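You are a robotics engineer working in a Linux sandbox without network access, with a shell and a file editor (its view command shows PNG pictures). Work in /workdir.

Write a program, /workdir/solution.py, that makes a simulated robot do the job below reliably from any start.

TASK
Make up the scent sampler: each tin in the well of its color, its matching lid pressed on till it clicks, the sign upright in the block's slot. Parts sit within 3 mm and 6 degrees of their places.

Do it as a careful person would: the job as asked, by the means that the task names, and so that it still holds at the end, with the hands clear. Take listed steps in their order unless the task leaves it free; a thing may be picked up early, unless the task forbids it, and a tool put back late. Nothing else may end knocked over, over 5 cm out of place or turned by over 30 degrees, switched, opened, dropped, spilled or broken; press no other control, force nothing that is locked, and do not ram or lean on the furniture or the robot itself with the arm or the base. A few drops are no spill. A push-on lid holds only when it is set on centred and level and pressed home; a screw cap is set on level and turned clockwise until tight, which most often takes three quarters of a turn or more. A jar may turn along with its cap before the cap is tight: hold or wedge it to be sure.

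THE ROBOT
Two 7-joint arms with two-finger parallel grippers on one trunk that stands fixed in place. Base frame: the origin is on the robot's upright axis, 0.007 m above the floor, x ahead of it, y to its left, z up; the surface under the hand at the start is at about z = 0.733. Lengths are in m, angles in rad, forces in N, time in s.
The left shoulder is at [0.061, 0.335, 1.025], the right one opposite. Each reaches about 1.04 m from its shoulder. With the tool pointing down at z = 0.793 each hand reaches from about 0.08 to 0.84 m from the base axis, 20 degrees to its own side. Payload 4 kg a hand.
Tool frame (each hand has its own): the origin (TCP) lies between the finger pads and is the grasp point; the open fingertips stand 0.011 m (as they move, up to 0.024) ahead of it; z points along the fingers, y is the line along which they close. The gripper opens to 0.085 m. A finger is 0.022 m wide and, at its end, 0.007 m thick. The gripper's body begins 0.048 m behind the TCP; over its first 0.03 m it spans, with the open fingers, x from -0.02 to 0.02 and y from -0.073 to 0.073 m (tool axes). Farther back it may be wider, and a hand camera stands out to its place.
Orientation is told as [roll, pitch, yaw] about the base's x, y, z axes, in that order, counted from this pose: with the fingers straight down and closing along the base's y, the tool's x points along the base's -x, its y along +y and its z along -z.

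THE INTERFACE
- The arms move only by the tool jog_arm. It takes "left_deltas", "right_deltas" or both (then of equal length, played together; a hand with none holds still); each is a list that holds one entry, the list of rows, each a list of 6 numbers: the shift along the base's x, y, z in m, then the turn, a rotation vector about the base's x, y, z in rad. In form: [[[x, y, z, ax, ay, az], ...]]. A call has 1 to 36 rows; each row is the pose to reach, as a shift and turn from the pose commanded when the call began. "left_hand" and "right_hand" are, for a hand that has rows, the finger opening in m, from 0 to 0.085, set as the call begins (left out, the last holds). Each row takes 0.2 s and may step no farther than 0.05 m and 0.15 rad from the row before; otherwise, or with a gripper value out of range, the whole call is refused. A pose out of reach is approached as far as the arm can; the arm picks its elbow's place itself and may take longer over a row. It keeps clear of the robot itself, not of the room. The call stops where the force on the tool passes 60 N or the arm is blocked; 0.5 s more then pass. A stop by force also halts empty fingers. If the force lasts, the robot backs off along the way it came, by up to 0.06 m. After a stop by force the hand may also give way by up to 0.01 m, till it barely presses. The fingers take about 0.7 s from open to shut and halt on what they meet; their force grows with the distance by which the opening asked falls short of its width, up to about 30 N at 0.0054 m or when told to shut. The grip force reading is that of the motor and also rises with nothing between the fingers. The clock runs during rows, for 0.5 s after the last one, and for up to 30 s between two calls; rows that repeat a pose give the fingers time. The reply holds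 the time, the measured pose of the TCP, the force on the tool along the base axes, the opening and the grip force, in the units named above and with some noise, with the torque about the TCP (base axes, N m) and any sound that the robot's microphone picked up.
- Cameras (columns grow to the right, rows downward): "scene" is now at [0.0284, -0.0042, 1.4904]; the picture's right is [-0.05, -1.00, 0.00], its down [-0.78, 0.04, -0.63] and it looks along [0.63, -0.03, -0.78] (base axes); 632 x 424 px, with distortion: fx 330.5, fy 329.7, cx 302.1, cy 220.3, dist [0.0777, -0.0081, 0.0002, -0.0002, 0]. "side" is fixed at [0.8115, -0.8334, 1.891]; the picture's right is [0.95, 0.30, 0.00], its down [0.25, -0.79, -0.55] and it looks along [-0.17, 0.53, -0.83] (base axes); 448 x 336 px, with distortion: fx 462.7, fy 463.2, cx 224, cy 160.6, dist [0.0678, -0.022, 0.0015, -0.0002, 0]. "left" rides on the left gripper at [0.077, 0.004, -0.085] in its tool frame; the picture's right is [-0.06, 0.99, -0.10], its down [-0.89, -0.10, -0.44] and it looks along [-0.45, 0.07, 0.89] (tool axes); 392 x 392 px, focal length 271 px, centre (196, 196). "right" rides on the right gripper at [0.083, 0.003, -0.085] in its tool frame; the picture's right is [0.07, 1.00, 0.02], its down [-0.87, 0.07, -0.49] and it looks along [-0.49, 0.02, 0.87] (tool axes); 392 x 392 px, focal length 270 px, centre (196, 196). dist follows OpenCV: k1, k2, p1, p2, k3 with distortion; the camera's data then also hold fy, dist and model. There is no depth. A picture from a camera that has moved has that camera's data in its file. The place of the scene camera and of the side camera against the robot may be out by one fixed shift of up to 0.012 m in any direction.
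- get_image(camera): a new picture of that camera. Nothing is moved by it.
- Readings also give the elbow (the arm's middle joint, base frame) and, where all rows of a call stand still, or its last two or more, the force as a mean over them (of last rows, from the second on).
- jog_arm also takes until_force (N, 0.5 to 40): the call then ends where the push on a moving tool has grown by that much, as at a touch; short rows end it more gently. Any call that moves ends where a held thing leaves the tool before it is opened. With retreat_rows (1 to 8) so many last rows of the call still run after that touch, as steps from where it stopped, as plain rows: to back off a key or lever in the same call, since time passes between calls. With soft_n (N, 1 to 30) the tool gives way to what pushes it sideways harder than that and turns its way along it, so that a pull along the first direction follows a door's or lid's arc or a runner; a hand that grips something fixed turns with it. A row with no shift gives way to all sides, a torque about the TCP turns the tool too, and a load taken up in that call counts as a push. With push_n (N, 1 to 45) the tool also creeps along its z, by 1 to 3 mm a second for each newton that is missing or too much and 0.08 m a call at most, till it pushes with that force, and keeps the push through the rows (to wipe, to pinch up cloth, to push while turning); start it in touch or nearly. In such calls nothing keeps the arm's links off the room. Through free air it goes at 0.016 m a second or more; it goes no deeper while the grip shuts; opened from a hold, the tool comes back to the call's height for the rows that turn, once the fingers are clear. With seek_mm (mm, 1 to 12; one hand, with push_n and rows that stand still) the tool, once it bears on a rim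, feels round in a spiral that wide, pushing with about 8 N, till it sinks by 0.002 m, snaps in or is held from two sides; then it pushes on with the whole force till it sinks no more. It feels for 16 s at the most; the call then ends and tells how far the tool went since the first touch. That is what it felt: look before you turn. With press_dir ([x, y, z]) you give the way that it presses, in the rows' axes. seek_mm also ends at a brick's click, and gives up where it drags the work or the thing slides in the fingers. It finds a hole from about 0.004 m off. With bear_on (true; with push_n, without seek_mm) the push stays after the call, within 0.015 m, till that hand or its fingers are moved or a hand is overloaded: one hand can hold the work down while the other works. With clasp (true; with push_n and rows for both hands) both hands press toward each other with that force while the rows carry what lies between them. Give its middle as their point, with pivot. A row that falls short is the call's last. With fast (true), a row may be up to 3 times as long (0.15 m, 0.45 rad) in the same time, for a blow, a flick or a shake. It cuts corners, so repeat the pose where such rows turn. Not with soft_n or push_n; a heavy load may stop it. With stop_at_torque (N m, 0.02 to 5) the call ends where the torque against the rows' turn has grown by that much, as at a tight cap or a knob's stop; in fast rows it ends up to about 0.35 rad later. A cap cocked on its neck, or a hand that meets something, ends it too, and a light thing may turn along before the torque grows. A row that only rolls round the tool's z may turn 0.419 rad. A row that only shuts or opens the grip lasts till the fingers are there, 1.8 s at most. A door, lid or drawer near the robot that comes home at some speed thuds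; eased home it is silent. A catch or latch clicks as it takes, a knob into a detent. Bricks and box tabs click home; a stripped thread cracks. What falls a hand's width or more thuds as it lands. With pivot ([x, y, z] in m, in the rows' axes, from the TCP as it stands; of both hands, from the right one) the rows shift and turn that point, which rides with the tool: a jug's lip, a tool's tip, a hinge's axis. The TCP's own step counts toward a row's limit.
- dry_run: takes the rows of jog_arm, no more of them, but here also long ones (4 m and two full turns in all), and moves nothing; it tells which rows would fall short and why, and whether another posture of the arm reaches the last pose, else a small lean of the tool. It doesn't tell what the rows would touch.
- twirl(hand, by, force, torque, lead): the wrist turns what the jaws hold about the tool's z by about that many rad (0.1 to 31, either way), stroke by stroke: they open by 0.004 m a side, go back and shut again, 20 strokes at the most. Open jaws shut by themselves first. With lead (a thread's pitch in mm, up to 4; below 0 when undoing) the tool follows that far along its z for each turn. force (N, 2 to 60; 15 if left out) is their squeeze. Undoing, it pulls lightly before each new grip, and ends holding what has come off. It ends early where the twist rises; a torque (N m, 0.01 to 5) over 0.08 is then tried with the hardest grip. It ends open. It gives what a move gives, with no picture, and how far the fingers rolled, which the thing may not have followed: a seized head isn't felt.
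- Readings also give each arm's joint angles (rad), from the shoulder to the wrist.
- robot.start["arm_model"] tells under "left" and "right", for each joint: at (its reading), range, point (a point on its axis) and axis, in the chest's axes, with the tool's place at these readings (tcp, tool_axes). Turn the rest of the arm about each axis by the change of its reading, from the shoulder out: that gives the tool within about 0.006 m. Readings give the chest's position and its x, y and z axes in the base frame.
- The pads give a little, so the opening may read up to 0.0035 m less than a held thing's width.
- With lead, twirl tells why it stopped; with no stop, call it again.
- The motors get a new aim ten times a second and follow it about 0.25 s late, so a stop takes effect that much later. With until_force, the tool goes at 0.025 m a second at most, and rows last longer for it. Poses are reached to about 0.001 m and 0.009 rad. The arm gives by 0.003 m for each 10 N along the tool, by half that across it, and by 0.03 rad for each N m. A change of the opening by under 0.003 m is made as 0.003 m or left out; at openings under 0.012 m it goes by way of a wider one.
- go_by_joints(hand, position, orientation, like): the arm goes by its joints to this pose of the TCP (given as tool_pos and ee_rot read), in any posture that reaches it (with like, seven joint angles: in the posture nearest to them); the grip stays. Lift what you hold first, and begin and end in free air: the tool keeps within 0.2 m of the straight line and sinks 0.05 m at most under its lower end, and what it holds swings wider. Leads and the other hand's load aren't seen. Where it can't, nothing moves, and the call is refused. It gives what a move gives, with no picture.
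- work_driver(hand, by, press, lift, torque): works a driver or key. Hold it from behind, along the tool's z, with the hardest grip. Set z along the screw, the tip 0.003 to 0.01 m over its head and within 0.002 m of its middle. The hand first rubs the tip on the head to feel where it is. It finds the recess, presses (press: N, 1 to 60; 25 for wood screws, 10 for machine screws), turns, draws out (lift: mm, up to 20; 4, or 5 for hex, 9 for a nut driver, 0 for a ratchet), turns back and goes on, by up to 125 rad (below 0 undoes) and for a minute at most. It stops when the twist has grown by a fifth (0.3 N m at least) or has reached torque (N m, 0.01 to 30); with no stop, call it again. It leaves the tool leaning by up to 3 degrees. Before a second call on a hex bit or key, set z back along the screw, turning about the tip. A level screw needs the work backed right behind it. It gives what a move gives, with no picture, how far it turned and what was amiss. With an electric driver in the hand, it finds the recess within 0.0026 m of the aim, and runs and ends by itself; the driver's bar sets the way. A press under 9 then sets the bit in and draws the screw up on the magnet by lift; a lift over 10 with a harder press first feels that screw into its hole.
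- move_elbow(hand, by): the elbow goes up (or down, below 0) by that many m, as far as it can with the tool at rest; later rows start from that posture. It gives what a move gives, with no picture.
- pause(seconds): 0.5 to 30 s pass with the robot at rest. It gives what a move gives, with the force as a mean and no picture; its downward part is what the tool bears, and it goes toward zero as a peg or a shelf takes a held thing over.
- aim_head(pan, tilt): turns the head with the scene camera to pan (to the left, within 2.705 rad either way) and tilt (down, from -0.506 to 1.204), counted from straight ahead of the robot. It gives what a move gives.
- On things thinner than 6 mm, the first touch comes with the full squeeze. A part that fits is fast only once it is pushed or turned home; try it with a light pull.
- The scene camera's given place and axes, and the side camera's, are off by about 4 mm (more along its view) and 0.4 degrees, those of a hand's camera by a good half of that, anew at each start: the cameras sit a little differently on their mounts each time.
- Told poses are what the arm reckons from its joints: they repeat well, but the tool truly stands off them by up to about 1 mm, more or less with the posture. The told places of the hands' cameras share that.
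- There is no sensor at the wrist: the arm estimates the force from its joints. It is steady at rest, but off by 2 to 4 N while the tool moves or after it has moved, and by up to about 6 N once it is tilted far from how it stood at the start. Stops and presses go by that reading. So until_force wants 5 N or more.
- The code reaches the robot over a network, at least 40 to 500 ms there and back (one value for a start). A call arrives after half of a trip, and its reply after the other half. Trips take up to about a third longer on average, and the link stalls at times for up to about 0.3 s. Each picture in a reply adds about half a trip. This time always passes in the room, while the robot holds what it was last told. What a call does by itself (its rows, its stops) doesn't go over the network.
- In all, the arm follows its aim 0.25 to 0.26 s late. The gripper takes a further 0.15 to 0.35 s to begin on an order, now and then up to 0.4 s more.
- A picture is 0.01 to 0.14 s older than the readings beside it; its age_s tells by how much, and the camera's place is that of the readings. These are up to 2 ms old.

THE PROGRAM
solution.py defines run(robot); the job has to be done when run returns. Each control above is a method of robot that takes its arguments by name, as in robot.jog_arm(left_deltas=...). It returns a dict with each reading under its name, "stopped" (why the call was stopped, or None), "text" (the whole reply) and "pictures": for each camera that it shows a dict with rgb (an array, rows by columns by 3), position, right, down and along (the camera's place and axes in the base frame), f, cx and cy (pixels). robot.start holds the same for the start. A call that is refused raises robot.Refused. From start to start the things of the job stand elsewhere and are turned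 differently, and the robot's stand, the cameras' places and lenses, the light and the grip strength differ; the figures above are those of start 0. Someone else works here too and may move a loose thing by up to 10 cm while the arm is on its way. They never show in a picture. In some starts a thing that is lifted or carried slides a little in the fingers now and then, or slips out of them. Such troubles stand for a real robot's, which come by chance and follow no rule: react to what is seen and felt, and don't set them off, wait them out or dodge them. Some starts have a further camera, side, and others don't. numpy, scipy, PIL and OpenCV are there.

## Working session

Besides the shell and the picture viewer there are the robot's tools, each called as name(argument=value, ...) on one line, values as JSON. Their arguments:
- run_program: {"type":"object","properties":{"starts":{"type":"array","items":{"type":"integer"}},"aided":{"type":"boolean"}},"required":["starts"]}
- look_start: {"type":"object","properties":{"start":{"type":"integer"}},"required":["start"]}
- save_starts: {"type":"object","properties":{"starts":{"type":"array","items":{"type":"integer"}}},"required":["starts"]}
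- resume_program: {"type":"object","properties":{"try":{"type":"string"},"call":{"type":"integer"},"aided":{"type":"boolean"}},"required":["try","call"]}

Start 0 reads:
t: 0.0
left_tool_pos: [0.5373, 0.081, 0.9959]
left_ee_rot: [0.0, 0.0, 0.0]
left_ft_force: [0.0, 0.0, 0.0]
left_ft_torque: [0.0, 0.0, 0.0]
left_width: 0.0853
left_finger_force: 0.0
left_joint angles: [0.23, 0.634, -0.475, 1.199, 0.279, 1.372, 2.463]
left_elbow: [0.3008, 0.2799, 1.366]
right_tool_pos: [0.5012, -0.3537, 1.0235]
right_ee_rot: [0.0, 0.0, 0.0]
right_ft_force: [0.0, 0.0, 0.0]
right_ft_torque: [0.0, 0.0, 0.0]
right_width: 0.0853
right_finger_force: 0.0
right_joint angles: [0.674, 0.506, 1.152, 1.543, -0.466, 1.398, -2.627]
right_elbow: [0.2289, -0.207, 1.3899]
chest position: [-0.0002, 0.0001, 1.0248]
chest axes: [[1.0, -0.0003, 0.0], [0.0003, 1.0, 0.0], [0.0, 0.0, 1.0]]
head pan, tilt: [-0.051, 0.888]
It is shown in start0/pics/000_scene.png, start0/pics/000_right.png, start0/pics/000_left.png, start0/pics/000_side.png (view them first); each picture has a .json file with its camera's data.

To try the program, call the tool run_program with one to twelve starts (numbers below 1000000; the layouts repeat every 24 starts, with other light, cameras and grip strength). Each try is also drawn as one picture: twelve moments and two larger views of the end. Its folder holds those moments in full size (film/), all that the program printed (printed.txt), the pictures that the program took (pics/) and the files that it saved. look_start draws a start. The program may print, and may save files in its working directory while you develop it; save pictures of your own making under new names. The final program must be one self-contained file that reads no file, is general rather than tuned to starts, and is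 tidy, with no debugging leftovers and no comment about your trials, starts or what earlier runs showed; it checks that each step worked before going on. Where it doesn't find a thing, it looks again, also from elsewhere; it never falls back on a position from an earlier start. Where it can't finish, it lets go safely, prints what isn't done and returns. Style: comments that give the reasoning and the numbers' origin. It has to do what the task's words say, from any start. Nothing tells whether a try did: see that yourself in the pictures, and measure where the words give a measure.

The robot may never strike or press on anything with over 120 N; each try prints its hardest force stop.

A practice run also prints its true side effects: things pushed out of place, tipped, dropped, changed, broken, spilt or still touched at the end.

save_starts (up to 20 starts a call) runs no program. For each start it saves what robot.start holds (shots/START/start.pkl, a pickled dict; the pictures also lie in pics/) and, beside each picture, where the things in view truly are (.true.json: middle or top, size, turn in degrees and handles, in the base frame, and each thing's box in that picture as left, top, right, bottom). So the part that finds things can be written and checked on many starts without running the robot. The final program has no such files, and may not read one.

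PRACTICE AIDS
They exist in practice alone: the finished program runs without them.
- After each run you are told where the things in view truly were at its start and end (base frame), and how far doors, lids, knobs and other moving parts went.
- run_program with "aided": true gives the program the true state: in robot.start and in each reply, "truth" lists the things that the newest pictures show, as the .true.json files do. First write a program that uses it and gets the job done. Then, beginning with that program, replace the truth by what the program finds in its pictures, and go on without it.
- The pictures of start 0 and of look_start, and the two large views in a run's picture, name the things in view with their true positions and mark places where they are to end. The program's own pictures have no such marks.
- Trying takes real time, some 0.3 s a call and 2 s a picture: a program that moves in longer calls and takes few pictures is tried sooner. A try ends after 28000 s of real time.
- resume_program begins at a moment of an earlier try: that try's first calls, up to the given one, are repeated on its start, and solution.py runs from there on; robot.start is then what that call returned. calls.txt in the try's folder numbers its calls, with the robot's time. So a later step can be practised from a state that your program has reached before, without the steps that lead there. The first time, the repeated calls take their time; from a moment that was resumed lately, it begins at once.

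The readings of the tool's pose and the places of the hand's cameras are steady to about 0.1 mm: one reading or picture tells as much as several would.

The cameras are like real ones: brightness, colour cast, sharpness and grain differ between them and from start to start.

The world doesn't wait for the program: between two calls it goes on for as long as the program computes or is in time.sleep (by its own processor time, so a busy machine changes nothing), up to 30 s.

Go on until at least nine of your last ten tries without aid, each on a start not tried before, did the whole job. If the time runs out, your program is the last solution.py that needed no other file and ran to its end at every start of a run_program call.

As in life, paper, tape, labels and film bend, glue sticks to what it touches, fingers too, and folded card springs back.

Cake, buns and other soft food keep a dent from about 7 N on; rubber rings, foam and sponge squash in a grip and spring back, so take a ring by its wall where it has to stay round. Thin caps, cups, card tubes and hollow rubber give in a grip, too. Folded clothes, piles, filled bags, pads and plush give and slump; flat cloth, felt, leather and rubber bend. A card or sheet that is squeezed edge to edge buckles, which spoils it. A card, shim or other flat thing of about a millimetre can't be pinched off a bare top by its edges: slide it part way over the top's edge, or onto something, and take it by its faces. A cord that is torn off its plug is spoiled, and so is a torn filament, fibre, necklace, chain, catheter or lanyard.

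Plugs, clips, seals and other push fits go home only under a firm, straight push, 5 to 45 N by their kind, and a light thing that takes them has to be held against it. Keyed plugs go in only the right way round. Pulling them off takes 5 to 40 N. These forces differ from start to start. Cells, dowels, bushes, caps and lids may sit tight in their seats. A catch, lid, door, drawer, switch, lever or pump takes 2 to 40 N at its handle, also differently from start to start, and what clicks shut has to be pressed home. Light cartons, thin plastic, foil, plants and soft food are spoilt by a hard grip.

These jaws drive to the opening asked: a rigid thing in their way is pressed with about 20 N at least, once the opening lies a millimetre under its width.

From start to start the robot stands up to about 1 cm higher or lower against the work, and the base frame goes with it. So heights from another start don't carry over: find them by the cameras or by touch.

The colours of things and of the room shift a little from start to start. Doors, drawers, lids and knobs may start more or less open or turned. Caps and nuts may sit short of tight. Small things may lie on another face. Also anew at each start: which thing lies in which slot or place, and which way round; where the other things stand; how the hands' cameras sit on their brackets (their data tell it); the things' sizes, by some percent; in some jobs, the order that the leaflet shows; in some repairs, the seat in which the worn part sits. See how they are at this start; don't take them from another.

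```bash
cd /workdir; ls -laR . | head -50; cat start0/pics/*.json; nproc; python3 -c "import cv2, scipy, numpy; print(cv2.__version__, scipy.__version__, numpy.__version__)"
```

```text
.:
total 16
drwxr-xr-x  4 agent agent 4096 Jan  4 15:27 .
drwxr-xr-x 22 root  root  4096 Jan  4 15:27 ..
drwxr-xr-x  2 agent agent 4096 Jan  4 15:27 pics
drwxr-xr-x  3 agent agent 4096 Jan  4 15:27 start0

./pics:
total 8
drwxr-xr-x 2 agent agent 4096 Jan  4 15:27 .
drwxr-xr-x 4 agent agent 4096 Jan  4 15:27 ..

./start0:
total 12
drwxr-xr-x 3 agent agent 4096 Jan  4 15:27 .
drwxr-xr-x 4 agent agent 4096 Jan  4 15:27 ..
drwxr-xr-x 2 agent agent 4096 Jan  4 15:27 pics

./start0/pics:
total 952
drwxr-xr-x 2 agent agent   4096 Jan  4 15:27 .
drwxr-xr-x 3 agent agent   4096 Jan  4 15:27 ..
-rw-r--r-- 1 agent agent    197 Jan  1  1970 000_left.json
-rw-r--r-- 1 agent agent 200826 Jan  1  1970 000_left.png
-rw-r--r-- 1 agent agent    198 Jan  1  1970 000_right.json
-rw-r--r-- 1 agent agent 197426 Jan  1  1970 000_right.png
-rw-r--r-- 1 agent agent    277 Jan  1  1970 000_scene.json
-rw-r--r-- 1 agent agent 321438 Jan  1  1970 000_scene.png
-rw-r--r-- 1 agent agent    274 Jan  1  1970 000_side.json
-rw-r--r-- 1 agent agent 217137 Jan  1  1970 000_side.png
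{"position": [0.4598, 0.0855, 1.081], "right": [0.0619, 0.9926, 0.1049], "down": [0.8908, -0.1023, 0.4426], "along": [0.4501, 0.0661, -0.8906], "f": 271.1, "cx": 196.0, "cy": 196.0, "age_s": 0.129}{"position": [0.4184, -0.3511, 1.1066], "right": [-0.0729, 0.9971, -0.0203], "down": [0.8672, 0.0734, 0.4925], "along": [0.4926, 0.0183, -0.87], "f": 270.2, "cx": 196.0, "cy": 196.0, "age_s": 0.119}{"position": [0.0284, -0.0042, 1.4904], "right": [-0.0509, -0.9987, 0.0], "down": [-0.775, 0.0395, -0.6307], "along": [0.6299, -0.0321, -0.776], "f": 330.5, "cx": 302.1, "cy": 220.3, "fy": 329.7, "dist": [0.0777, -0.0081, 0.0002, -0.0002, 0], "model": "radial", "age_s": 0.113}{"position": [0.8115, -0.8334, 1.891], "right": [0.954, 0.2997, 0.0], "down": [0.2494, -0.7942, -0.5541], "along": [-0.1661, 0.5287, -0.8324], "f": 462.7, "cx": 224.0, "cy": 160.6, "fy": 463.2, "dist": [0.0678, -0.022, 0.0015, -0.0002, 0], "model": "radial", "age_s": 0.115}2
4.12.0 1.16.1 2.3.5
```

View /workdir/start0/pics/000_scene.png

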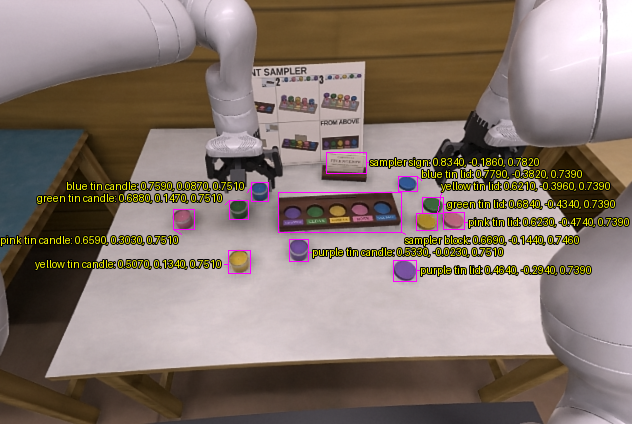

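View /workdir/start0/pics/000_right.png

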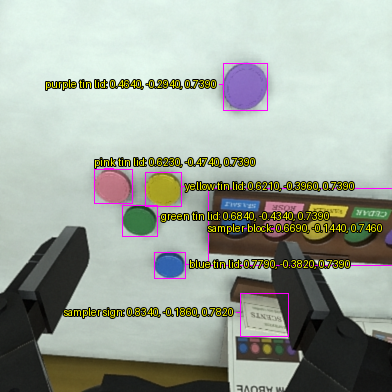

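View /workdir/start0/pics/000_left.png

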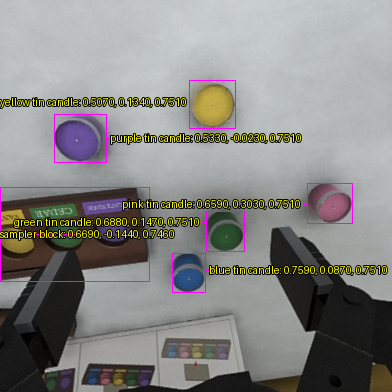

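View /workdir/start0/pics/000_side.png

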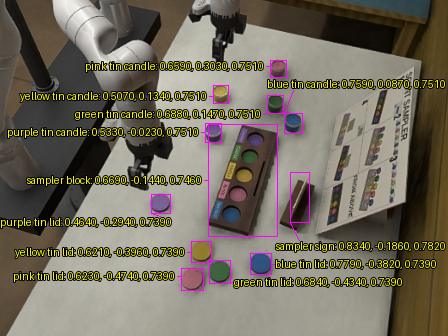

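save_starts(starts=[0,1,2,3,4,5,6,7,8,9,10,11])

```text
shots/0: start.pkl, pics/000_scene.true.json, pics/000_right.true.json, pics/000_left.true.json, pics/000_side.true.json
shots/1: start.pkl, pics/000_scene.true.json, pics/000_right.true.json, pics/000_left.true.json, pics/000_side.true.json
shots/2: start.pkl, pics/000_scene.true.json, pics/000_right.true.json, pics/000_left.true.json, pics/000_side.true.json
shots/3: start.pkl, pics/000_scene.true.json, pics/000_right.true.json, pics/000_left.true.json, pics/000_side.true.json
shots/4: start.pkl, pics/000_scene.true.json, pics/000_right.true.json, pics/000_left.true.json, pics/000_side.true.json
shots/5: start.pkl, pics/000_scene.true.json, pics/000_right.true.json, pics/000_left.true.json, pics/000_side.true.json
shots/6: start.pkl, pics/000_scene.true.json, pics/000_right.true.json, pics/000_left.true.json, pics/000_side.true.json
shots/7: start.pkl, pics/000_scene.true.json, pics/000_right.true.json, pics/000_left.true.json, pics/000_side.true.json
shots/8: start.pkl, pics/000_scene.true.json, pics/000_right.true.json, pics/000_left.true.json, pics/000_side.true.json
shots/9: start.pkl, pics/000_scene.true.json, pics/000_right.true.json, pics/000_left.true.json, pics/000_side.true.json
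shots/10: start.pkl, pics/000_scene.true.json, pics/000_right.true.json, pics/000_left.true.json, pics/000_side.true.json
shots/11: start.pkl, pics/000_scene.true.json, pics/000_right.true.json, pics/000_left.true.json, pics/000_side.true.json
```

```bash
cd /workdir; ls shots/0/pics shots/1/pics; cat shots/0/pics/000_scene.true.json; echo; python3 -c "
import pickle
d=pickle.load(open('shots/0/start.pkl','rb'))
for k,v in d.items():
    if k!='pictures': print(k,v)
for k,v in d['pictures'].items(): print(k,{a:(b if a!='rgb' else b.shape) for a,b in v.items()})
"
```

```text
shots/0/pics:
000_left.json
000_left.png
000_left.true.json
000_right.json
000_right.png
000_right.true.json
000_scene.json
000_scene.png
000_scene.true.json
000_side.json
000_side.png
000_side.true.json

shots/1/pics:
000_left.json
000_left.png
000_left.true.json
000_right.json
000_right.png
000_right.true.json
000_scene.json
000_scene.png
000_scene.true.json
000_side.json
000_side.png
000_side.true.json
{"time_s": 0.0, "things": [{"name": "sampler block", "centre": [0.669, -0.144, 0.746], "size": [0.346, 0.113, 0.026], "yaw": -89.0, "tilt": 0, "foot_top_z": [0.733, 0.759], "box": [278, 192, 401, 232]}, {"name": "purple tin candle", "centre": [0.533, -0.023, 0.751], "size": [0.049, 0.049, 0.036], "yaw": -149.0, "tilt": 0, "foot_top_z": [0.733, 0.769], "box": [289, 239, 308, 261]}, {"name": "green tin candle", "centre": [0.688, 0.147, 0.751], "size": [0.049, 0.049, 0.036], "yaw": -38.0, "tilt": 0, "foot_top_z": [0.733, 0.769], "box": [229, 200, 248, 219]}, {"name": "yellow tin candle", "centre": [0.507, 0.134, 0.751], "size": [0.049, 0.049, 0.036], "yaw": -55.0, "tilt": 0, "foot_top_z": [0.733, 0.769], "box": [228, 250, 250, 273]}, {"name": "pink tin candle", "centre": [0.659, 0.303, 0.751], "size":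 [0.049, 0.049, 0.036], "yaw": 25.0, "tilt": 0, "foot_top_z": [0.733, 0.769], "box": [173, 209, 194, 229]}, {"name": "blue tin candle", "centre": [0.759, 0.087, 0.751], "size": [0.049, 0.049, 0.036], "yaw": 55.0, "tilt": 0, "foot_top_z": [0.733, 0.769], "box": [251, 182, 268, 201]}, {"name": "sampler sign", "centre": [0.834, -0.186, 0.782], "size": [0.121, 0.003, 0.085], "yaw": 82.0, "tilt": 0, "foot_top_z": [0.739, 0.825], "box": [326, 152, 366, 173]}, {"name": "purple tin lid", "centre": [0.464, -0.294, 0.739], "size": [0.055, 0.055, 0.012], "yaw": 80.0, "tilt": 0, "foot_top_z": [0.733, 0.745], "box": [393, 260, 416, 281]}, {"name": "green tin lid", "centre": [0.684, -0.434, 0.739], "size": [0.055, 0.055, 0.012], "yaw": -75.0, "tilt": 0, "foot_top_z": [0.733, 0.745], "box": [422, 197, 443, 213]}, {"name": "yellow tin lid", "centre": [0.621, -0.396, 0.739], "size": [0.055, 0.055, 0.012], "yaw": 136.0, "tilt": 0, "foot_top_z": [0.733, 0.745], "box": [416, 213, 437, 230]}, {"name": "pink tin lid", "centre": [0.623, -0.474, 0.739], "size": [0.055, 0.055, 0.012], "yaw": 165.0, "tilt": 0, "foot_top_z": [0.733, 0.745], "box": [443, 212, 464, 229]}, {"name": "blue tin lid", "centre": [0.779, -0.382, 0.739], "size": [0.055, 0.055, 0.012], "yaw": 73.0, "tilt": 0, "foot_top_z": [0.733, 0.745], "box": [398, 176, 417, 191]}]}
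stopped None
text t: 0.0
left_tool_pos: [0.5373, 0.081, 0.9959]
left_ee_rot: [0.0, 0.0, 0.0]
left_ft_force: [0.0, 0.0, 0.0]
left_ft_torque: [0.0, 0.0, 0.0]
left_width: 0.0853
left_finger_force: 0.0
left_joint angles: [0.23, 0.634, -0.475, 1.199, 0.279, 1.372, 2.463]
left_elbow: [0.3008, 0.2799, 1.366]
right_tool_pos: [0.5012, -0.3537, 1.0235]
right_ee_rot: [0.0, 0.0, 0.0]
right_ft_force: [0.0, 0.0, 0.0]
right_ft_torque: [0.0, 0.0, 0.0]
right_width: 0.0853
right_finger_force: 0.0
right_joint angles: [0.674, 0.506, 1.152, 1.543, -0.466, 1.398, -2.627]
right_elbow: [0.2289, -0.207, 1.3899]
chest position: [-0.0002, 0.0001, 1.0248]
chest axes: [[1.0, -0.0003, 0.0], [0.0003, 1.0, 0.0], [0.0, 0.0, 1.0]]
head pan, tilt: [-0.051, 0.888]
t 0.0
left_tool_pos [0.5373, 0.081, 0.9959]
left_ee_rot [0.0, 0.0, 0.0]
left_ft_force [0.0, 0.0, 0.0]
left_ft_torque [0.0, 0.0, 0.0]
left_width 0.0853
left_finger_force 0.0
left_joint angles [0.23, 0.634, -0.475, 1.199, 0.279, 1.372, 2.463]
left_elbow [0.3008, 0.2799, 1.366]
right_tool_pos [0.5012, -0.3537, 1.0235]
right_ee_rot [0.0, 0.0, 0.0]
right_ft_force [0.0, 0.0, 0.0]
right_ft_torque [0.0, 0.0, 0.0]
right_width 0.0853
right_finger_force 0.0
right_joint angles [0.674, 0.506, 1.152, 1.543, -0.466, 1.398, -2.627]
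right_elbow [0.2289, -0.207, 1.3899]
chest position [-0.0002, 0.0001, 1.0248]
chest axes [[1.0, -0.0003, 0.0], [0.0003, 1.0, 0.0], [0.0, 0.0, 1.0]]
head pan, tilt [-0.051, 0.888]
arm_model {'left': {'at': [0.22969, 0.63268, -0.47456, 1.19974, 0.27943, 1.372, 2.46283], 'range': [[-3.05433, 3.05433], [-2.19911, 2.19911], [-3.05433, 3.05433], [0.03491, 2.53073], [-3.05433, 3.05433], [-2.04204, 2.04204], [-3.05433, 3.05433]], 'point': [[0.06, 0.33, -0.1284], [0.0612, 0.3352, 0.0], [0.1838, 0.3131, 0.1697], [0.3014, 0.2798, 0.341], [0.4568, 0.1465, 0.3015], [0.5375, 0.0811, 0.2806], [0.5373, 0.0811, 0.1131]], 'axis': [[0.0, 0.0, -1.0], [0.2276, 0.9737, 0.0], [0.5758, -0.1346, 0.8064], [0.5613, 0.7822, -0.2702], [0.7628, -0.6157, -0.1978], [0.6281, 0.7781, 0.0002], [-0.0002, 0.0004, -1.0]], 'slides': [False, False, False, False, False, False, False], 'tcp': [0.5373, 0.0811, -0.0289], 'tool_axes': [[-1.0, 0.0003, 0.0002], [0.0003, 1.0, 0.0004], [-0.0002, 0.0004, -1.0]]}, 'right': {'at': [0.673, 0.50615, 1.15227, 1.54235, -0.466, 1.39836, -2.62724], 'range': [[-3.05433, 3.05433], [-2.19911, 2.19911], [-3.05433, 3.05433], [0.03491, 2.53073], [-3.05433, 3.05433], [-2.04204, 2.04204], [-3.05433, 3.05433]], 'point': [[0.06, -0.33, -0.1284], [0.0634, -0.3342, 0.0], [0.1471, -0.2756, 0.184], [0.2292, -0.2068, 0.3652], [0.4104, -0.3025, 0.3265], [0.5014, -0.3536, 0.3083], [0.5014, -0.3535, 0.1408]], 'axis': [[0.0, 0.0, 1.0], [-0.6234, 0.7819, 0.0], [-0.3791, -0.3023, -0.8746], [0.3715, 0.8159, -0.443], [-0.858, 0.4841, 0.1721], [0.4913, 0.871, -0.0004], [0.0006, 0.0001, 1.0]], 'slides': [False, False, False, False, False, False, False], 'tcp': [0.5013, -0.3535, -0.0012], 'tool_axes': [[-1.0, -0.0008, 0.0006], [-0.0008, 1.0, -0.0001], [-0.0006, -0.0001, -1.0]]}}
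scene {'position': array([ 0.0284, -0.0042,  1.4904]), 'right': array([-0.0509, -0.9987,  0.    ]), 'down': array([-0.775 ,  0.0395, -0.6307]), 'along': array([ 0.6299, -0.0321, -0.776 ]), 'f': 330.5, 'cx': 302.1, 'cy': 220.3, 'fy': 329.7, 'dist': array([ 0.0777, -0.0081,  0.0002, -0.0002,  0.    ]), 'model': 'radial', 'age_s': 0.113, 'rgb': (424, 632, 3)}
right {'position': array([ 0.4184, -0.3511,  1.1066]), 'right': array([-0.0729,  0.9971, -0.0203]), 'down': array([0.8672, 0.0734, 0.4925]), 'along': array([ 0.4926,  0.0183, -0.87  ]), 'f': 270.2, 'cx': 196.0, 'cy': 196.0, 'age_s': 0.119, 'rgb': (392, 392, 3)}
left {'position': array([0.4598, 0.0855, 1.081 ]), 'right': array([0.0619, 0.9926, 0.1049]), 'down': array([ 0.8908, -0.1023,  0.4426]), 'along': array([ 0.4501,  0.0661, -0.8906]), 'f': 271.1, 'cx': 196.0, 'cy': 196.0, 'age_s': 0.129, 'rgb': (392, 392, 3)}
side {'position': array([ 0.8115, -0.8334,  1.891 ]), 'right': array([0.954 , 0.2997, 0.    ]), 'down': array([ 0.2494, -0.7942, -0.5541]), 'along': array([-0.1661,  0.5287, -0.8324]), 'f': 462.7, 'cx': 224.0, 'cy': 160.6, 'fy': 463.2, 'dist': array([ 0.0678, -0.022 ,  0.0015, -0.0002,  0.    ]), 'model': 'radial', 'age_s': 0.115, 'rgb': (336, 448, 3)}
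```

```bash
cd /workdir; mkdir -p tmp; python3 -c "
from PIL import Image
ims=[Image.open(f'shots/{i}/pics/000_scene.png') for i in range(12)]
print([i.size for i in ims])
W=Image.new('RGB',(632*3,424*4))
for i,m in enumerate(ims): W.paste(m,(632*(i%3),424*(i//3)))
W.save('tmp/all.png')
im=ims[0].crop((160,50,480,300)).resize((1600,1250),Image.LANCZOS); im.save('tmp/z.png')
"
```

```text
[(632, 424), (632, 424), (632, 424), (632, 424), (632, 424), (632, 424), (632, 424), (632, 424), (632, 424), (632, 424), (632, 424), (632, 424)]
```

View /workdir/tmp/all.png

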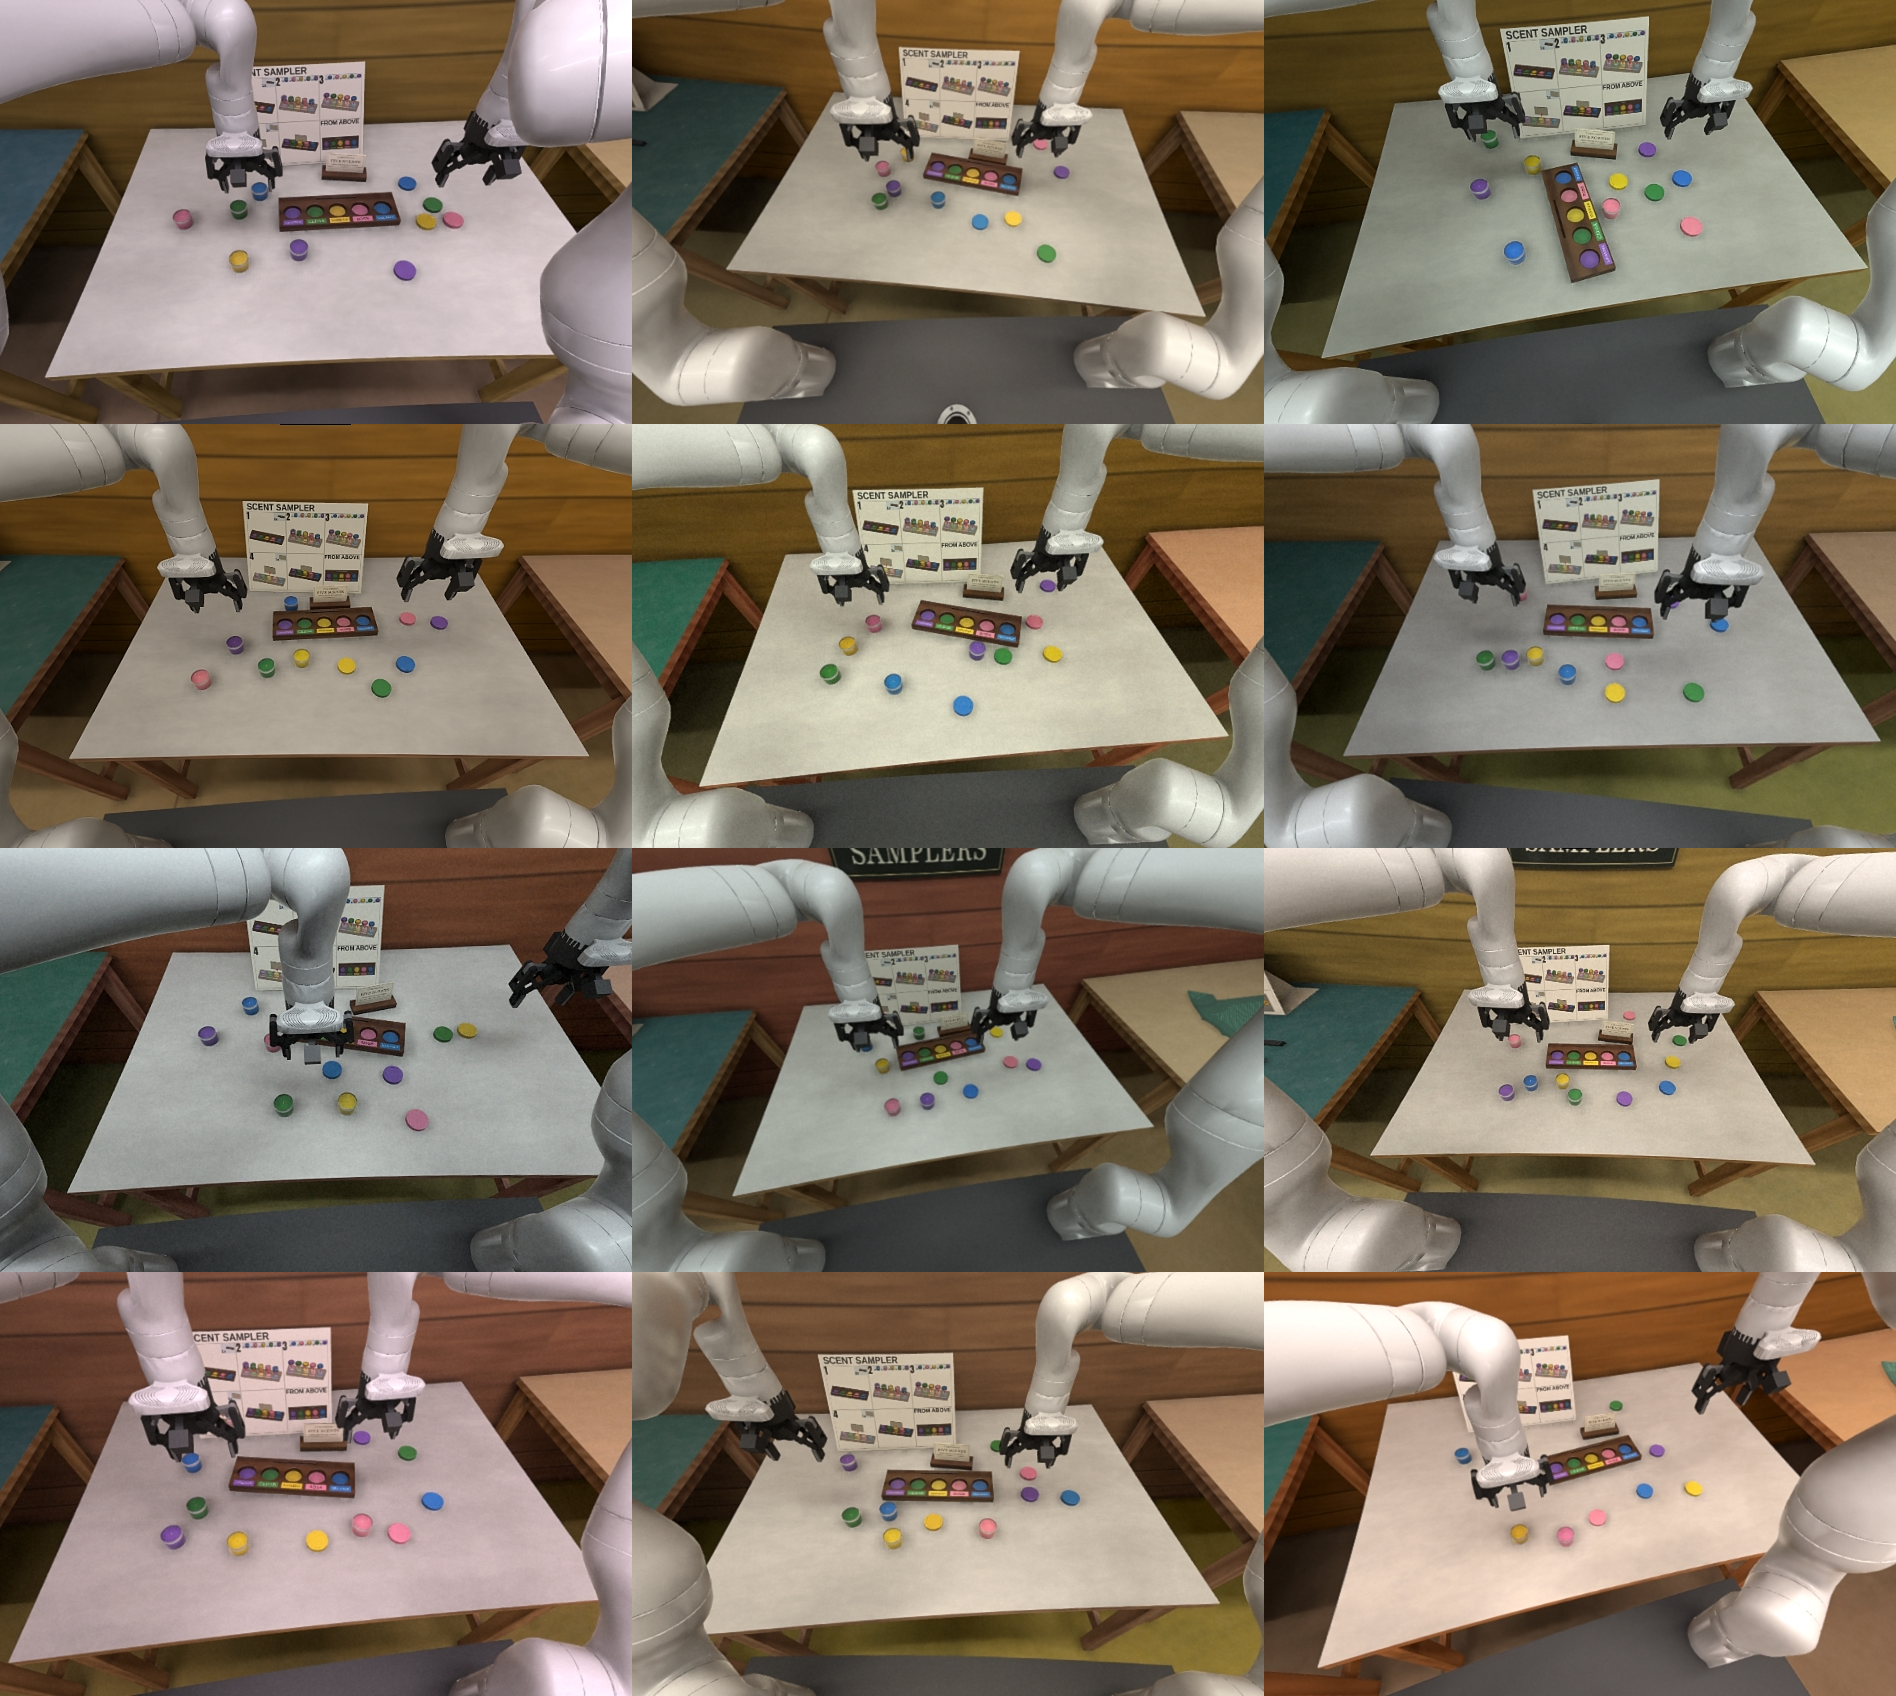

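View /workdir/tmp/z.png

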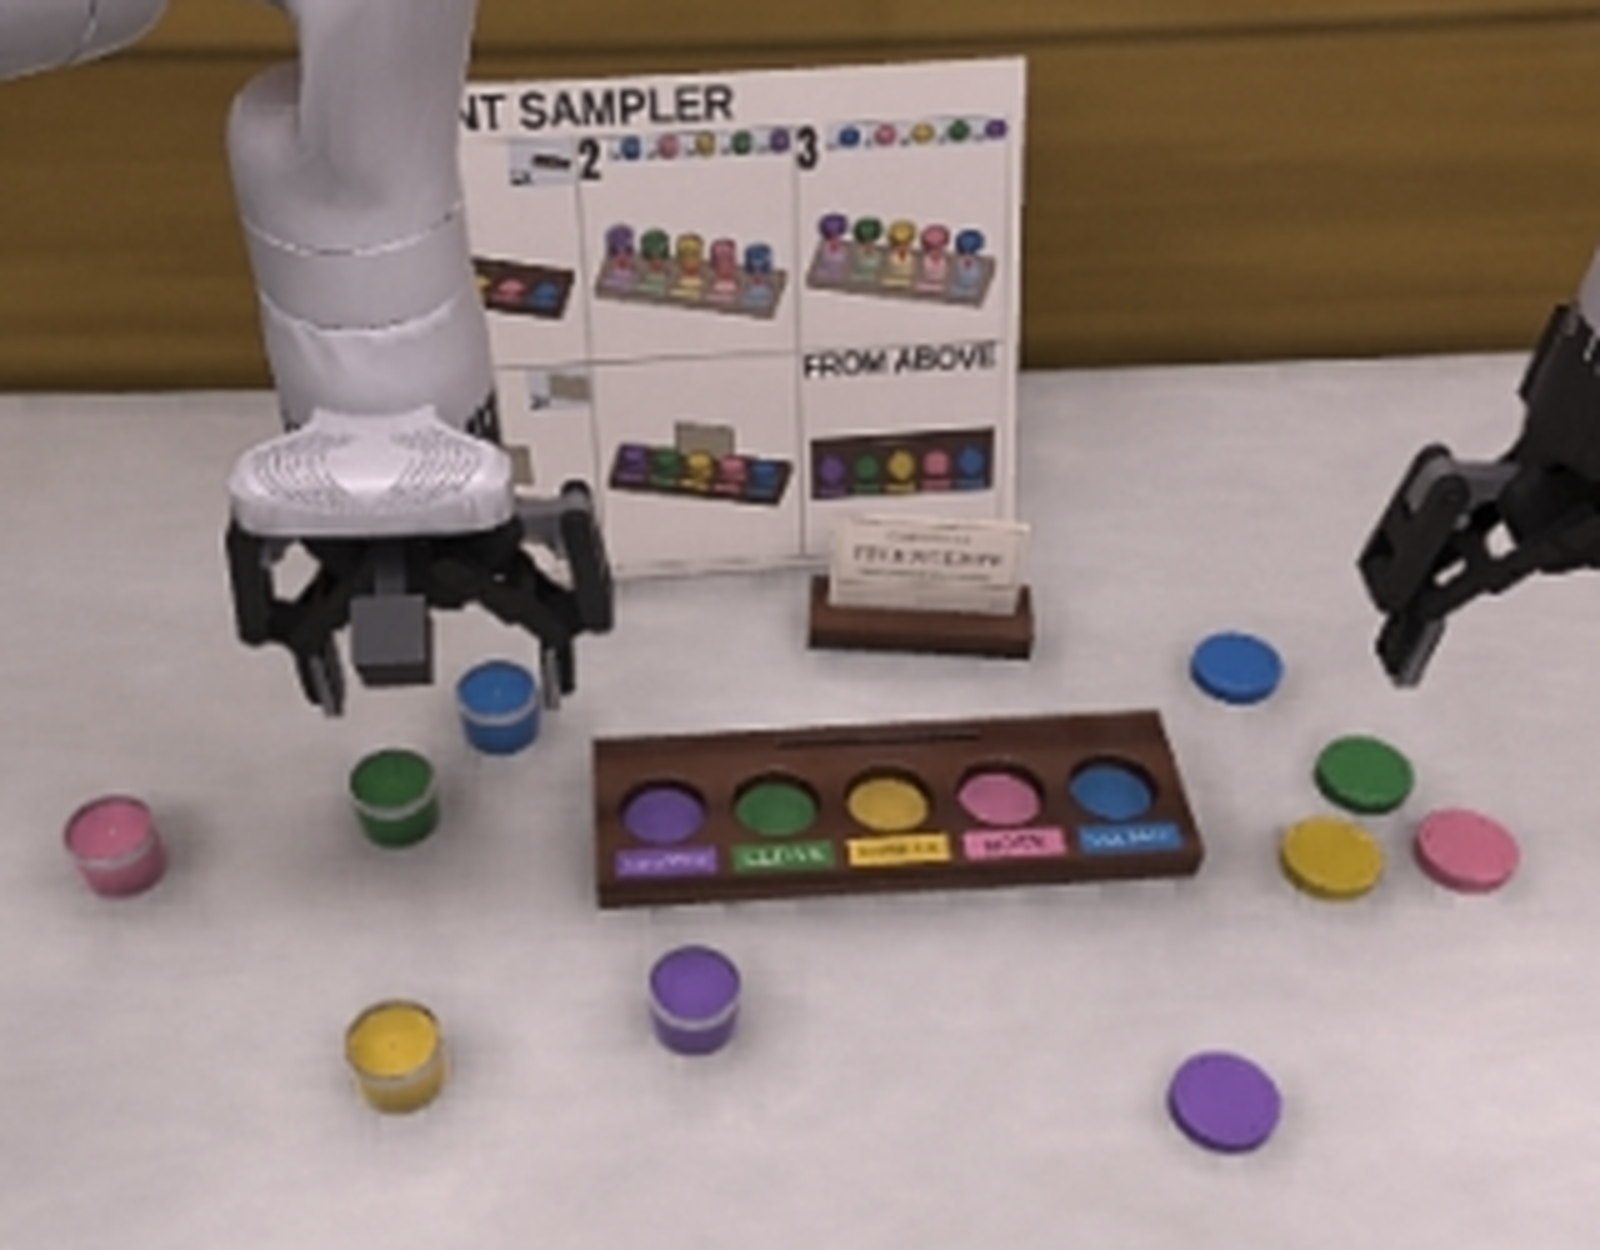

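save_starts(starts=[12,13,14,15,16,17,18,19,20,21,22,23])

```text
shots/12: start.pkl, pics/000_scene.true.json, pics/000_right.true.json, pics/000_left.true.json, pics/000_side.true.json
shots/13: start.pkl, pics/000_scene.true.json, pics/000_right.true.json, pics/000_left.true.json, pics/000_side.true.json
shots/14: start.pkl, pics/000_scene.true.json, pics/000_right.true.json, pics/000_left.true.json, pics/000_side.true.json
shots/15: start.pkl, pics/000_scene.true.json, pics/000_right.true.json, pics/000_left.true.json, pics/000_side.true.json
shots/16: start.pkl, pics/000_scene.true.json, pics/000_right.true.json, pics/000_left.true.json, pics/000_side.true.json
shots/17: start.pkl, pics/000_scene.true.json, pics/000_right.true.json, pics/000_left.true.json, pics/000_side.true.json
shots/18: start.pkl, pics/000_scene.true.json, pics/000_right.true.json, pics/000_left.true.json, pics/000_side.true.json
shots/19: start.pkl, pics/000_scene.true.json, pics/000_right.true.json, pics/000_left.true.json, pics/000_side.true.json
shots/20: start.pkl, pics/000_scene.true.json, pics/000_right.true.json, pics/000_left.true.json, pics/000_side.true.json
shots/21: start.pkl, pics/000_scene.true.json, pics/000_right.true.json, pics/000_left.true.json, pics/000_side.true.json
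shots/22: start.pkl, pics/000_scene.true.json, pics/000_right.true.json, pics/000_left.true.json, pics/000_side.true.json
shots/23: start.pkl, pics/000_scene.true.json, pics/000_right.true.json, pics/000_left.true.json, pics/000_side.true.json
```

```bash
cd /workdir; python3 -c "
from PIL import Image
ims=[Image.open(f'shots/{i}/pics/000_scene.png') for i in range(12,24)]
W=Image.new('RGB',(632*3,424*4))
for i,m in enumerate(ims): W.paste(m,(632*(i%3),424*(i//3)))
W.save('tmp/all.png')
import json,glob,pickle
for i in range(24):
    T={}
    for f in glob.glob(f'shots/{i}/pics/*.true.json'):
        for t in json.load(open(f))['things']: T[t['name']]=t
    d=pickle.load(open(f'shots/{i}/start.pkl','rb'))
    b=T['sampler block'];s=T['sampler sign']
    tins=[t for n,t in T.items() if 'candle' in n]; lids=[t for n,t in T.items() if 'lid' in n]
    print(i,len(T),list(d['pictures'])[3:],'B',b['centre'],b['size'],b['yaw'],'S',s['centre'],s['size'],s['yaw'],s['tilt'],tins[0]['size'],lids[0]['size'],set(t['tilt'] for t in tins+lids))
    print('    tins',[t['centre'][:2] for t in tins],'lids',[t['centre'][:2] for t in lids])
"
```

```text
0 12 ['side'] B [0.669, -0.144, 0.746] [0.346, 0.113, 0.026] -89.0 S [0.834, -0.186, 0.782] [0.121, 0.003, 0.085] 82.0 0 [0.049, 0.049, 0.036] [0.055, 0.055, 0.012] {0}
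    tins [[0.533, -0.023], [0.688, 0.147], [0.507, 0.134], [0.659, 0.303], [0.759, 0.087]] lids [[0.464, -0.294], [0.684, -0.434], [0.621, -0.396], [0.623, -0.474], [0.779, -0.382]]
1 13 ['side'] B [0.655, -0.075, 0.754] [0.346, 0.113, 0.026] -105.0 S [0.739, -0.138, 0.79] [0.121, 0.003, 0.086] 75.0 0 [0.049, 0.049, 0.036] [0.055, 0.055, 0.012] {0}
    tins [[0.587, 0.205], [0.533, 0.245], [0.752, 0.17], [0.679, 0.253], [0.535, 0.05]] lids [[0.659, -0.402], [0.339, -0.279], [0.463, -0.196], [0.808, -0.354], [0.453, -0.087]]
2 13 ['side'] B [0.457, -0.035, 0.747] [0.366, 0.119, 0.028] 9.0 S [0.71, -0.129, 0.785] [0.128, 0.003, 0.09] 75.0 0 [0.052, 0.052, 0.038] [0.058, 0.058, 0.013] {0}
    tins [[0.586, 0.237], [0.794, 0.219], [0.662, 0.078], [0.466, -0.143], [0.362, 0.134]] lids [[0.689, -0.307], [0.514, -0.287], [0.569, -0.186], [0.386, -0.358], [0.554, -0.384]]
3 12 ['side'] B [0.7, -0.072, 0.763] [0.361, 0.118, 0.027] -89.0 S [0.807, -0.102, 0.8] [0.126, 0.003, 0.089] 90.0 0 [0.051, 0.051, 0.038] [0.057, 0.057, 0.013] {0}
    tins [[0.612, 0.228], [0.516, 0.12], [0.547, 0.012], [0.486, 0.311], [0.799, 0.044]] lids [[0.688, -0.482], [0.435, -0.223], [0.519, -0.13], [0.713, -0.377], [0.516, -0.317]]
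4 13 ['side'] B [0.62, -0.101, 0.757] [0.349, 0.114, 0.026] -106.0 S [0.764, -0.175, 0.793] [0.122, 0.003, 0.086] 79.0 0 [0.05, 0.05, 0.037] [0.055, 0.055, 0.012] {0}
    tins [[0.502, -0.121], [0.444, 0.314], [0.542, 0.277], [0.629, 0.207], [0.401, 0.13]] lids [[0.786, -0.417], [0.486, -0.2], [0.486, -0.353], [0.617, -0.328], [0.33, -0.063]]
5 12 ['side'] B [0.665, 0.018, 0.754] [0.345, 0.112, 0.026] -87.0 S [0.81, -0.034, 0.789] [0.12, 0.003, 0.085] 99.0 0 [0.049, 0.049, 0.036] [0.055, 0.055, 0.012] {0}
    tins [[0.49, 0.262], [0.482, 0.333], [0.509, 0.194], [0.766, 0.299], [0.455, 0.092]] lids [[0.782, -0.225], [0.438, -0.258], [0.416, -0.044], [0.519, -0.04], [0.691, -0.369]]
6 12 ['side'] B [0.649, -0.096, 0.755] [0.354, 0.115, 0.027] -104.0 S [0.768, -0.196, 0.792] [0.123, 0.003, 0.087] 100.0 0 [0.05, 0.05, 0.037] [0.056, 0.056, 0.013] {0}
    tins [[0.653, 0.325], [0.403, 0.093], [0.397, -0.072], [0.617, 0.131], [0.775, 0.21]] lids [[0.487, -0.212], [0.625, -0.394], [0.635, -0.47], [0.348, -0.247], [0.515, -0.041]]
7 12 ['side'] B [0.694, -0.076, 0.752] [0.371, 0.121, 0.028] -82.0 S [0.817, -0.158, 0.79] [0.129, 0.003, 0.092] 97.0 0 [0.053, 0.053, 0.039] [0.059, 0.059, 0.013] {0}
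    tins [[0.444, 0.003], [0.803, 0.009], [0.632, 0.168], [0.437, 0.127], [0.762, 0.245]] lids [[0.562, -0.449], [0.549, -0.059], [0.77, -0.351], [0.588, -0.36], [0.471, -0.164]]
8 13 ['side'] B [0.665, -0.034, 0.757] [0.36, 0.117, 0.027] -89.0 S [0.787, -0.144, 0.794] [0.125, 0.003, 0.089] 82.0 0 [0.051, 0.051, 0.038] [0.057, 0.057, 0.013] {0}
    tins [[0.472, 0.268], [0.465, 0.021], [0.531, 0.071], [0.732, 0.295], [0.517, 0.189]] lids [[0.474, -0.158], [0.781, -0.421], [0.655, -0.366], [0.942, -0.221], [0.53, -0.32]]
9 13 ['side'] B [0.658, -0.047, 0.76] [0.364, 0.118, 0.028] -102.0 S [0.792, -0.158, 0.797] [0.127, 0.003, 0.09] 84.0 0 [0.052, 0.052, 0.038] [0.058, 0.058, 0.013] {0}
    tins [[0.491, 0.277], [0.575, 0.225], [0.45, 0.113], [0.463, -0.209], [0.75, 0.256]] lids [[0.806, -0.293], [0.716, -0.42], [0.438, -0.086], [0.433, -0.304], [0.523, -0.429]]
10 13 ['side'] B [0.662, 0.073, 0.762] [0.362, 0.118, 0.027] -90.0 S [0.782, 0.032, 0.8] [0.126, 0.003, 0.09] 85.0 0 [0.052, 0.052, 0.038] [0.057, 0.057, 0.013] {0}
    tins [[0.759, 0.397], [0.524, 0.329], [0.451, 0.194], [0.489, -0.081], [0.547, 0.223]] lids [[0.636, -0.23], [0.876, -0.142], [0.518, 0.083], [0.73, -0.239], [0.622, -0.357]]
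11 12 ['side'] B [0.628, -0.236, 0.755] [0.32, 0.104, 0.024] -87.0 S [0.749, -0.307, 0.788] [0.112, 0.003, 0.079] 87.0 0 [0.046, 0.046, 0.033] [0.051, 0.051, 0.011] {0}
    tins [[0.643, 0.022], [0.606, 0.115], [0.419, 0.036], [0.377, -0.083], [0.754, 0.166]] lids [[0.606, -0.466], [0.868, -0.416], [0.428, -0.504], [0.414, -0.187], [0.463, -0.357]]
12 13 ['side'] B [0.649, -0.085, 0.747] [0.354, 0.115, 0.027] -88.0 S [0.78, -0.154, 0.784] [0.124, 0.003, 0.088] 107.0 0 [0.05, 0.05, 0.037] [0.056, 0.056, 0.013] {0}
    tins [[0.414, 0.247], [0.728, 0.133], [0.509, 0.077], [0.655, 0.176], [0.737, 0.365]] lids [[0.565, -0.354], [0.399, -0.076], [0.701, -0.337], [0.388, -0.36], [0.766, -0.277]]
13 13 ['side'] B [0.606, -0.167, 0.758] [0.341, 0.111, 0.026] -90.0 S [0.765, -0.287, 0.794] [0.119, 0.003, 0.084] -57.0 0 [0.049, 0.049, 0.036] [0.054, 0.054, 0.012] {0}
    tins [[0.663, 0.217], [0.35, 0.074], [0.734, 0.035], [0.325, -0.021], [0.73, -0.029]] lids [[0.566, -0.429], [0.663, -0.545], [0.385, -0.258], [0.693, -0.439], [0.424, -0.12]]
14 13 ['side'] B [0.661, 0.11, 0.751] [0.365, 0.119, 0.028] -98.0 S [0.824, -0.029, 0.788] [0.127, 0.003, 0.09] 75.0 0 [0.052, 0.052, 0.038] [0.058, 0.058, 0.013] {0}
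    tins [[0.647, 0.44], [0.503, 0.177], [0.462, 0.315], [0.845, 0.336], [0.758, 0.4]] lids [[0.713, -0.189], [0.553, -0.235], [0.749, -0.315], [0.415, -0.029], [0.442, 0.085]]
15 13 ['side'] B [0.667, -0.116, 0.763] [0.351, 0.114, 0.027] -102.0 S [0.795, -0.304, 0.799] [0.123, 0.003, 0.087] 102.0 0 [0.05, 0.05, 0.037] [0.056, 0.056, 0.012] {0}
    tins [[0.507, 0.14], [0.679, 0.161], [0.476, -0.1], [0.433, 0.046], [0.792, -0.164]] lids [[0.587, -0.526], [0.657, -0.453], [0.76, -0.481], [0.468, -0.411], [0.544, -0.184]]
16 12 ['side'] B [0.674, -0.049, 0.757] [0.33, 0.107, 0.025] -71.0 S [0.825, -0.156, 0.792] [0.115, 0.003, 0.082] 92.0 0 [0.047, 0.047, 0.035] [0.052, 0.052, 0.012] {0}
    tins [[0.604, 0.237], [0.701, 0.217], [0.764, 0.16], [0.516, 0.157], [0.362, 0.046]] lids [[0.657, -0.265], [0.489, -0.426], [0.555, -0.062], [0.411, -0.234], [0.762, -0.322]]
17 13 ['side'] B [0.684, 0.052, 0.756] [0.366, 0.119, 0.028] -97.0 S [0.782, -0.061, 0.794] [0.128, 0.003, 0.09] 79.0 0 [0.052, 0.052, 0.038] [0.058, 0.058, 0.013] {0}
    tins [[0.572, 0.162], [0.553, -0.018], [0.482, 0.278], [0.694, 0.391], [0.457, 0.133]] lids [[0.483, -0.095], [0.693, -0.216], [0.526, -0.209], [0.8, -0.281], [0.435, -0.224]]
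18 12 ['side'] B [0.66, -0.027, 0.746] [0.35, 0.114, 0.026] -100.0 S [0.799, -0.046, 0.782] [0.122, 0.003, 0.086] 73.0 0 [0.05, 0.05, 0.037] [0.055, 0.055, 0.012] {0}
    tins [[0.418, -0.042], [0.452, 0.043], [0.525, 0.323], [0.727, 0.276], [0.698, 0.199]] lids [[0.505, -0.173], [0.565, -0.437], [0.756, -0.348], [0.869, -0.247], [0.612, -0.27]]
19 13 ['side'] B [0.633, -0.01, 0.743] [0.347, 0.113, 0.026] -107.0 S [0.805, -0.021, 0.779] [0.121, 0.003, 0.086] 116.0 0 [0.049, 0.049, 0.036] [0.055, 0.055, 0.012] {0}
    tins [[0.501, 0.083], [0.747, 0.363], [0.53, 0.021], [0.672, 0.275], [0.54, 0.318]] lids [[0.678, -0.268], [0.459, -0.241], [0.404, -0.079], [0.883, -0.273], [0.508, -0.333]]
20 13 ['side'] B [0.642, -0.227, 0.757] [0.362, 0.118, 0.027] -102.0 S [0.748, -0.28, 0.794] [0.126, 0.003, 0.089] 83.0 0 [0.052, 0.052, 0.038] [0.057, 0.057, 0.013] {0}
    tins [[0.611, 0.135], [0.719, -0.013], [0.734, 0.056], [0.513, -0.087], [0.517, 0.029]] lids [[0.726, -0.544], [0.589, -0.599], [0.47, -0.195], [0.518, -0.586], [0.455, -0.344]]
21 13 ['side'] B [0.628, -0.092, 0.757] [0.325, 0.106, 0.025] -91.0 S [0.746, -0.056, 0.791] [0.113, 0.003, 0.08] 84.0 0 [0.046, 0.046, 0.034] [0.051, 0.051, 0.012] {0}
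    tins [[0.619, 0.221], [0.468, -0.014], [0.695, 0.112], [0.477, 0.255], [0.417, 0.099]] lids [[0.555, -0.33], [0.449, -0.213], [0.755, -0.382], [0.379, -0.192], [0.336, -0.356]]
22 14 ['side'] B [0.6, -0.068, 0.758] [0.328, 0.107, 0.025] -83.0 S [0.732, -0.124, 0.792] [0.114, 0.003, 0.081] 110.0 0 [0.047, 0.047, 0.034] [0.052, 0.052, 0.012] {0}
    tins [[0.73, 0.1], [0.445, 0.231], [0.712, 0.254], [0.645, 0.148], [0.469, -0.166]] lids [[0.558, -0.348], [0.469, -0.034], [0.363, -0.203], [0.653, -0.384], [0.755, -0.261]]
23 13 ['side'] B [0.655, -0.17, 0.743] [0.334, 0.109, 0.025] -98.0 S [0.754, -0.232, 0.778] [0.117, 0.003, 0.083] 79.0 0 [0.048, 0.048, 0.035] [0.053, 0.053, 0.012] {0}
    tins [[0.596, 0.106], [0.535, -0.031], [0.474, 0.052], [0.518, 0.159], [0.759, 0.066]] lids [[0.791, -0.503], [0.576, -0.383], [0.558, -0.515], [0.477, -0.138], [0.776, -0.406]]
```

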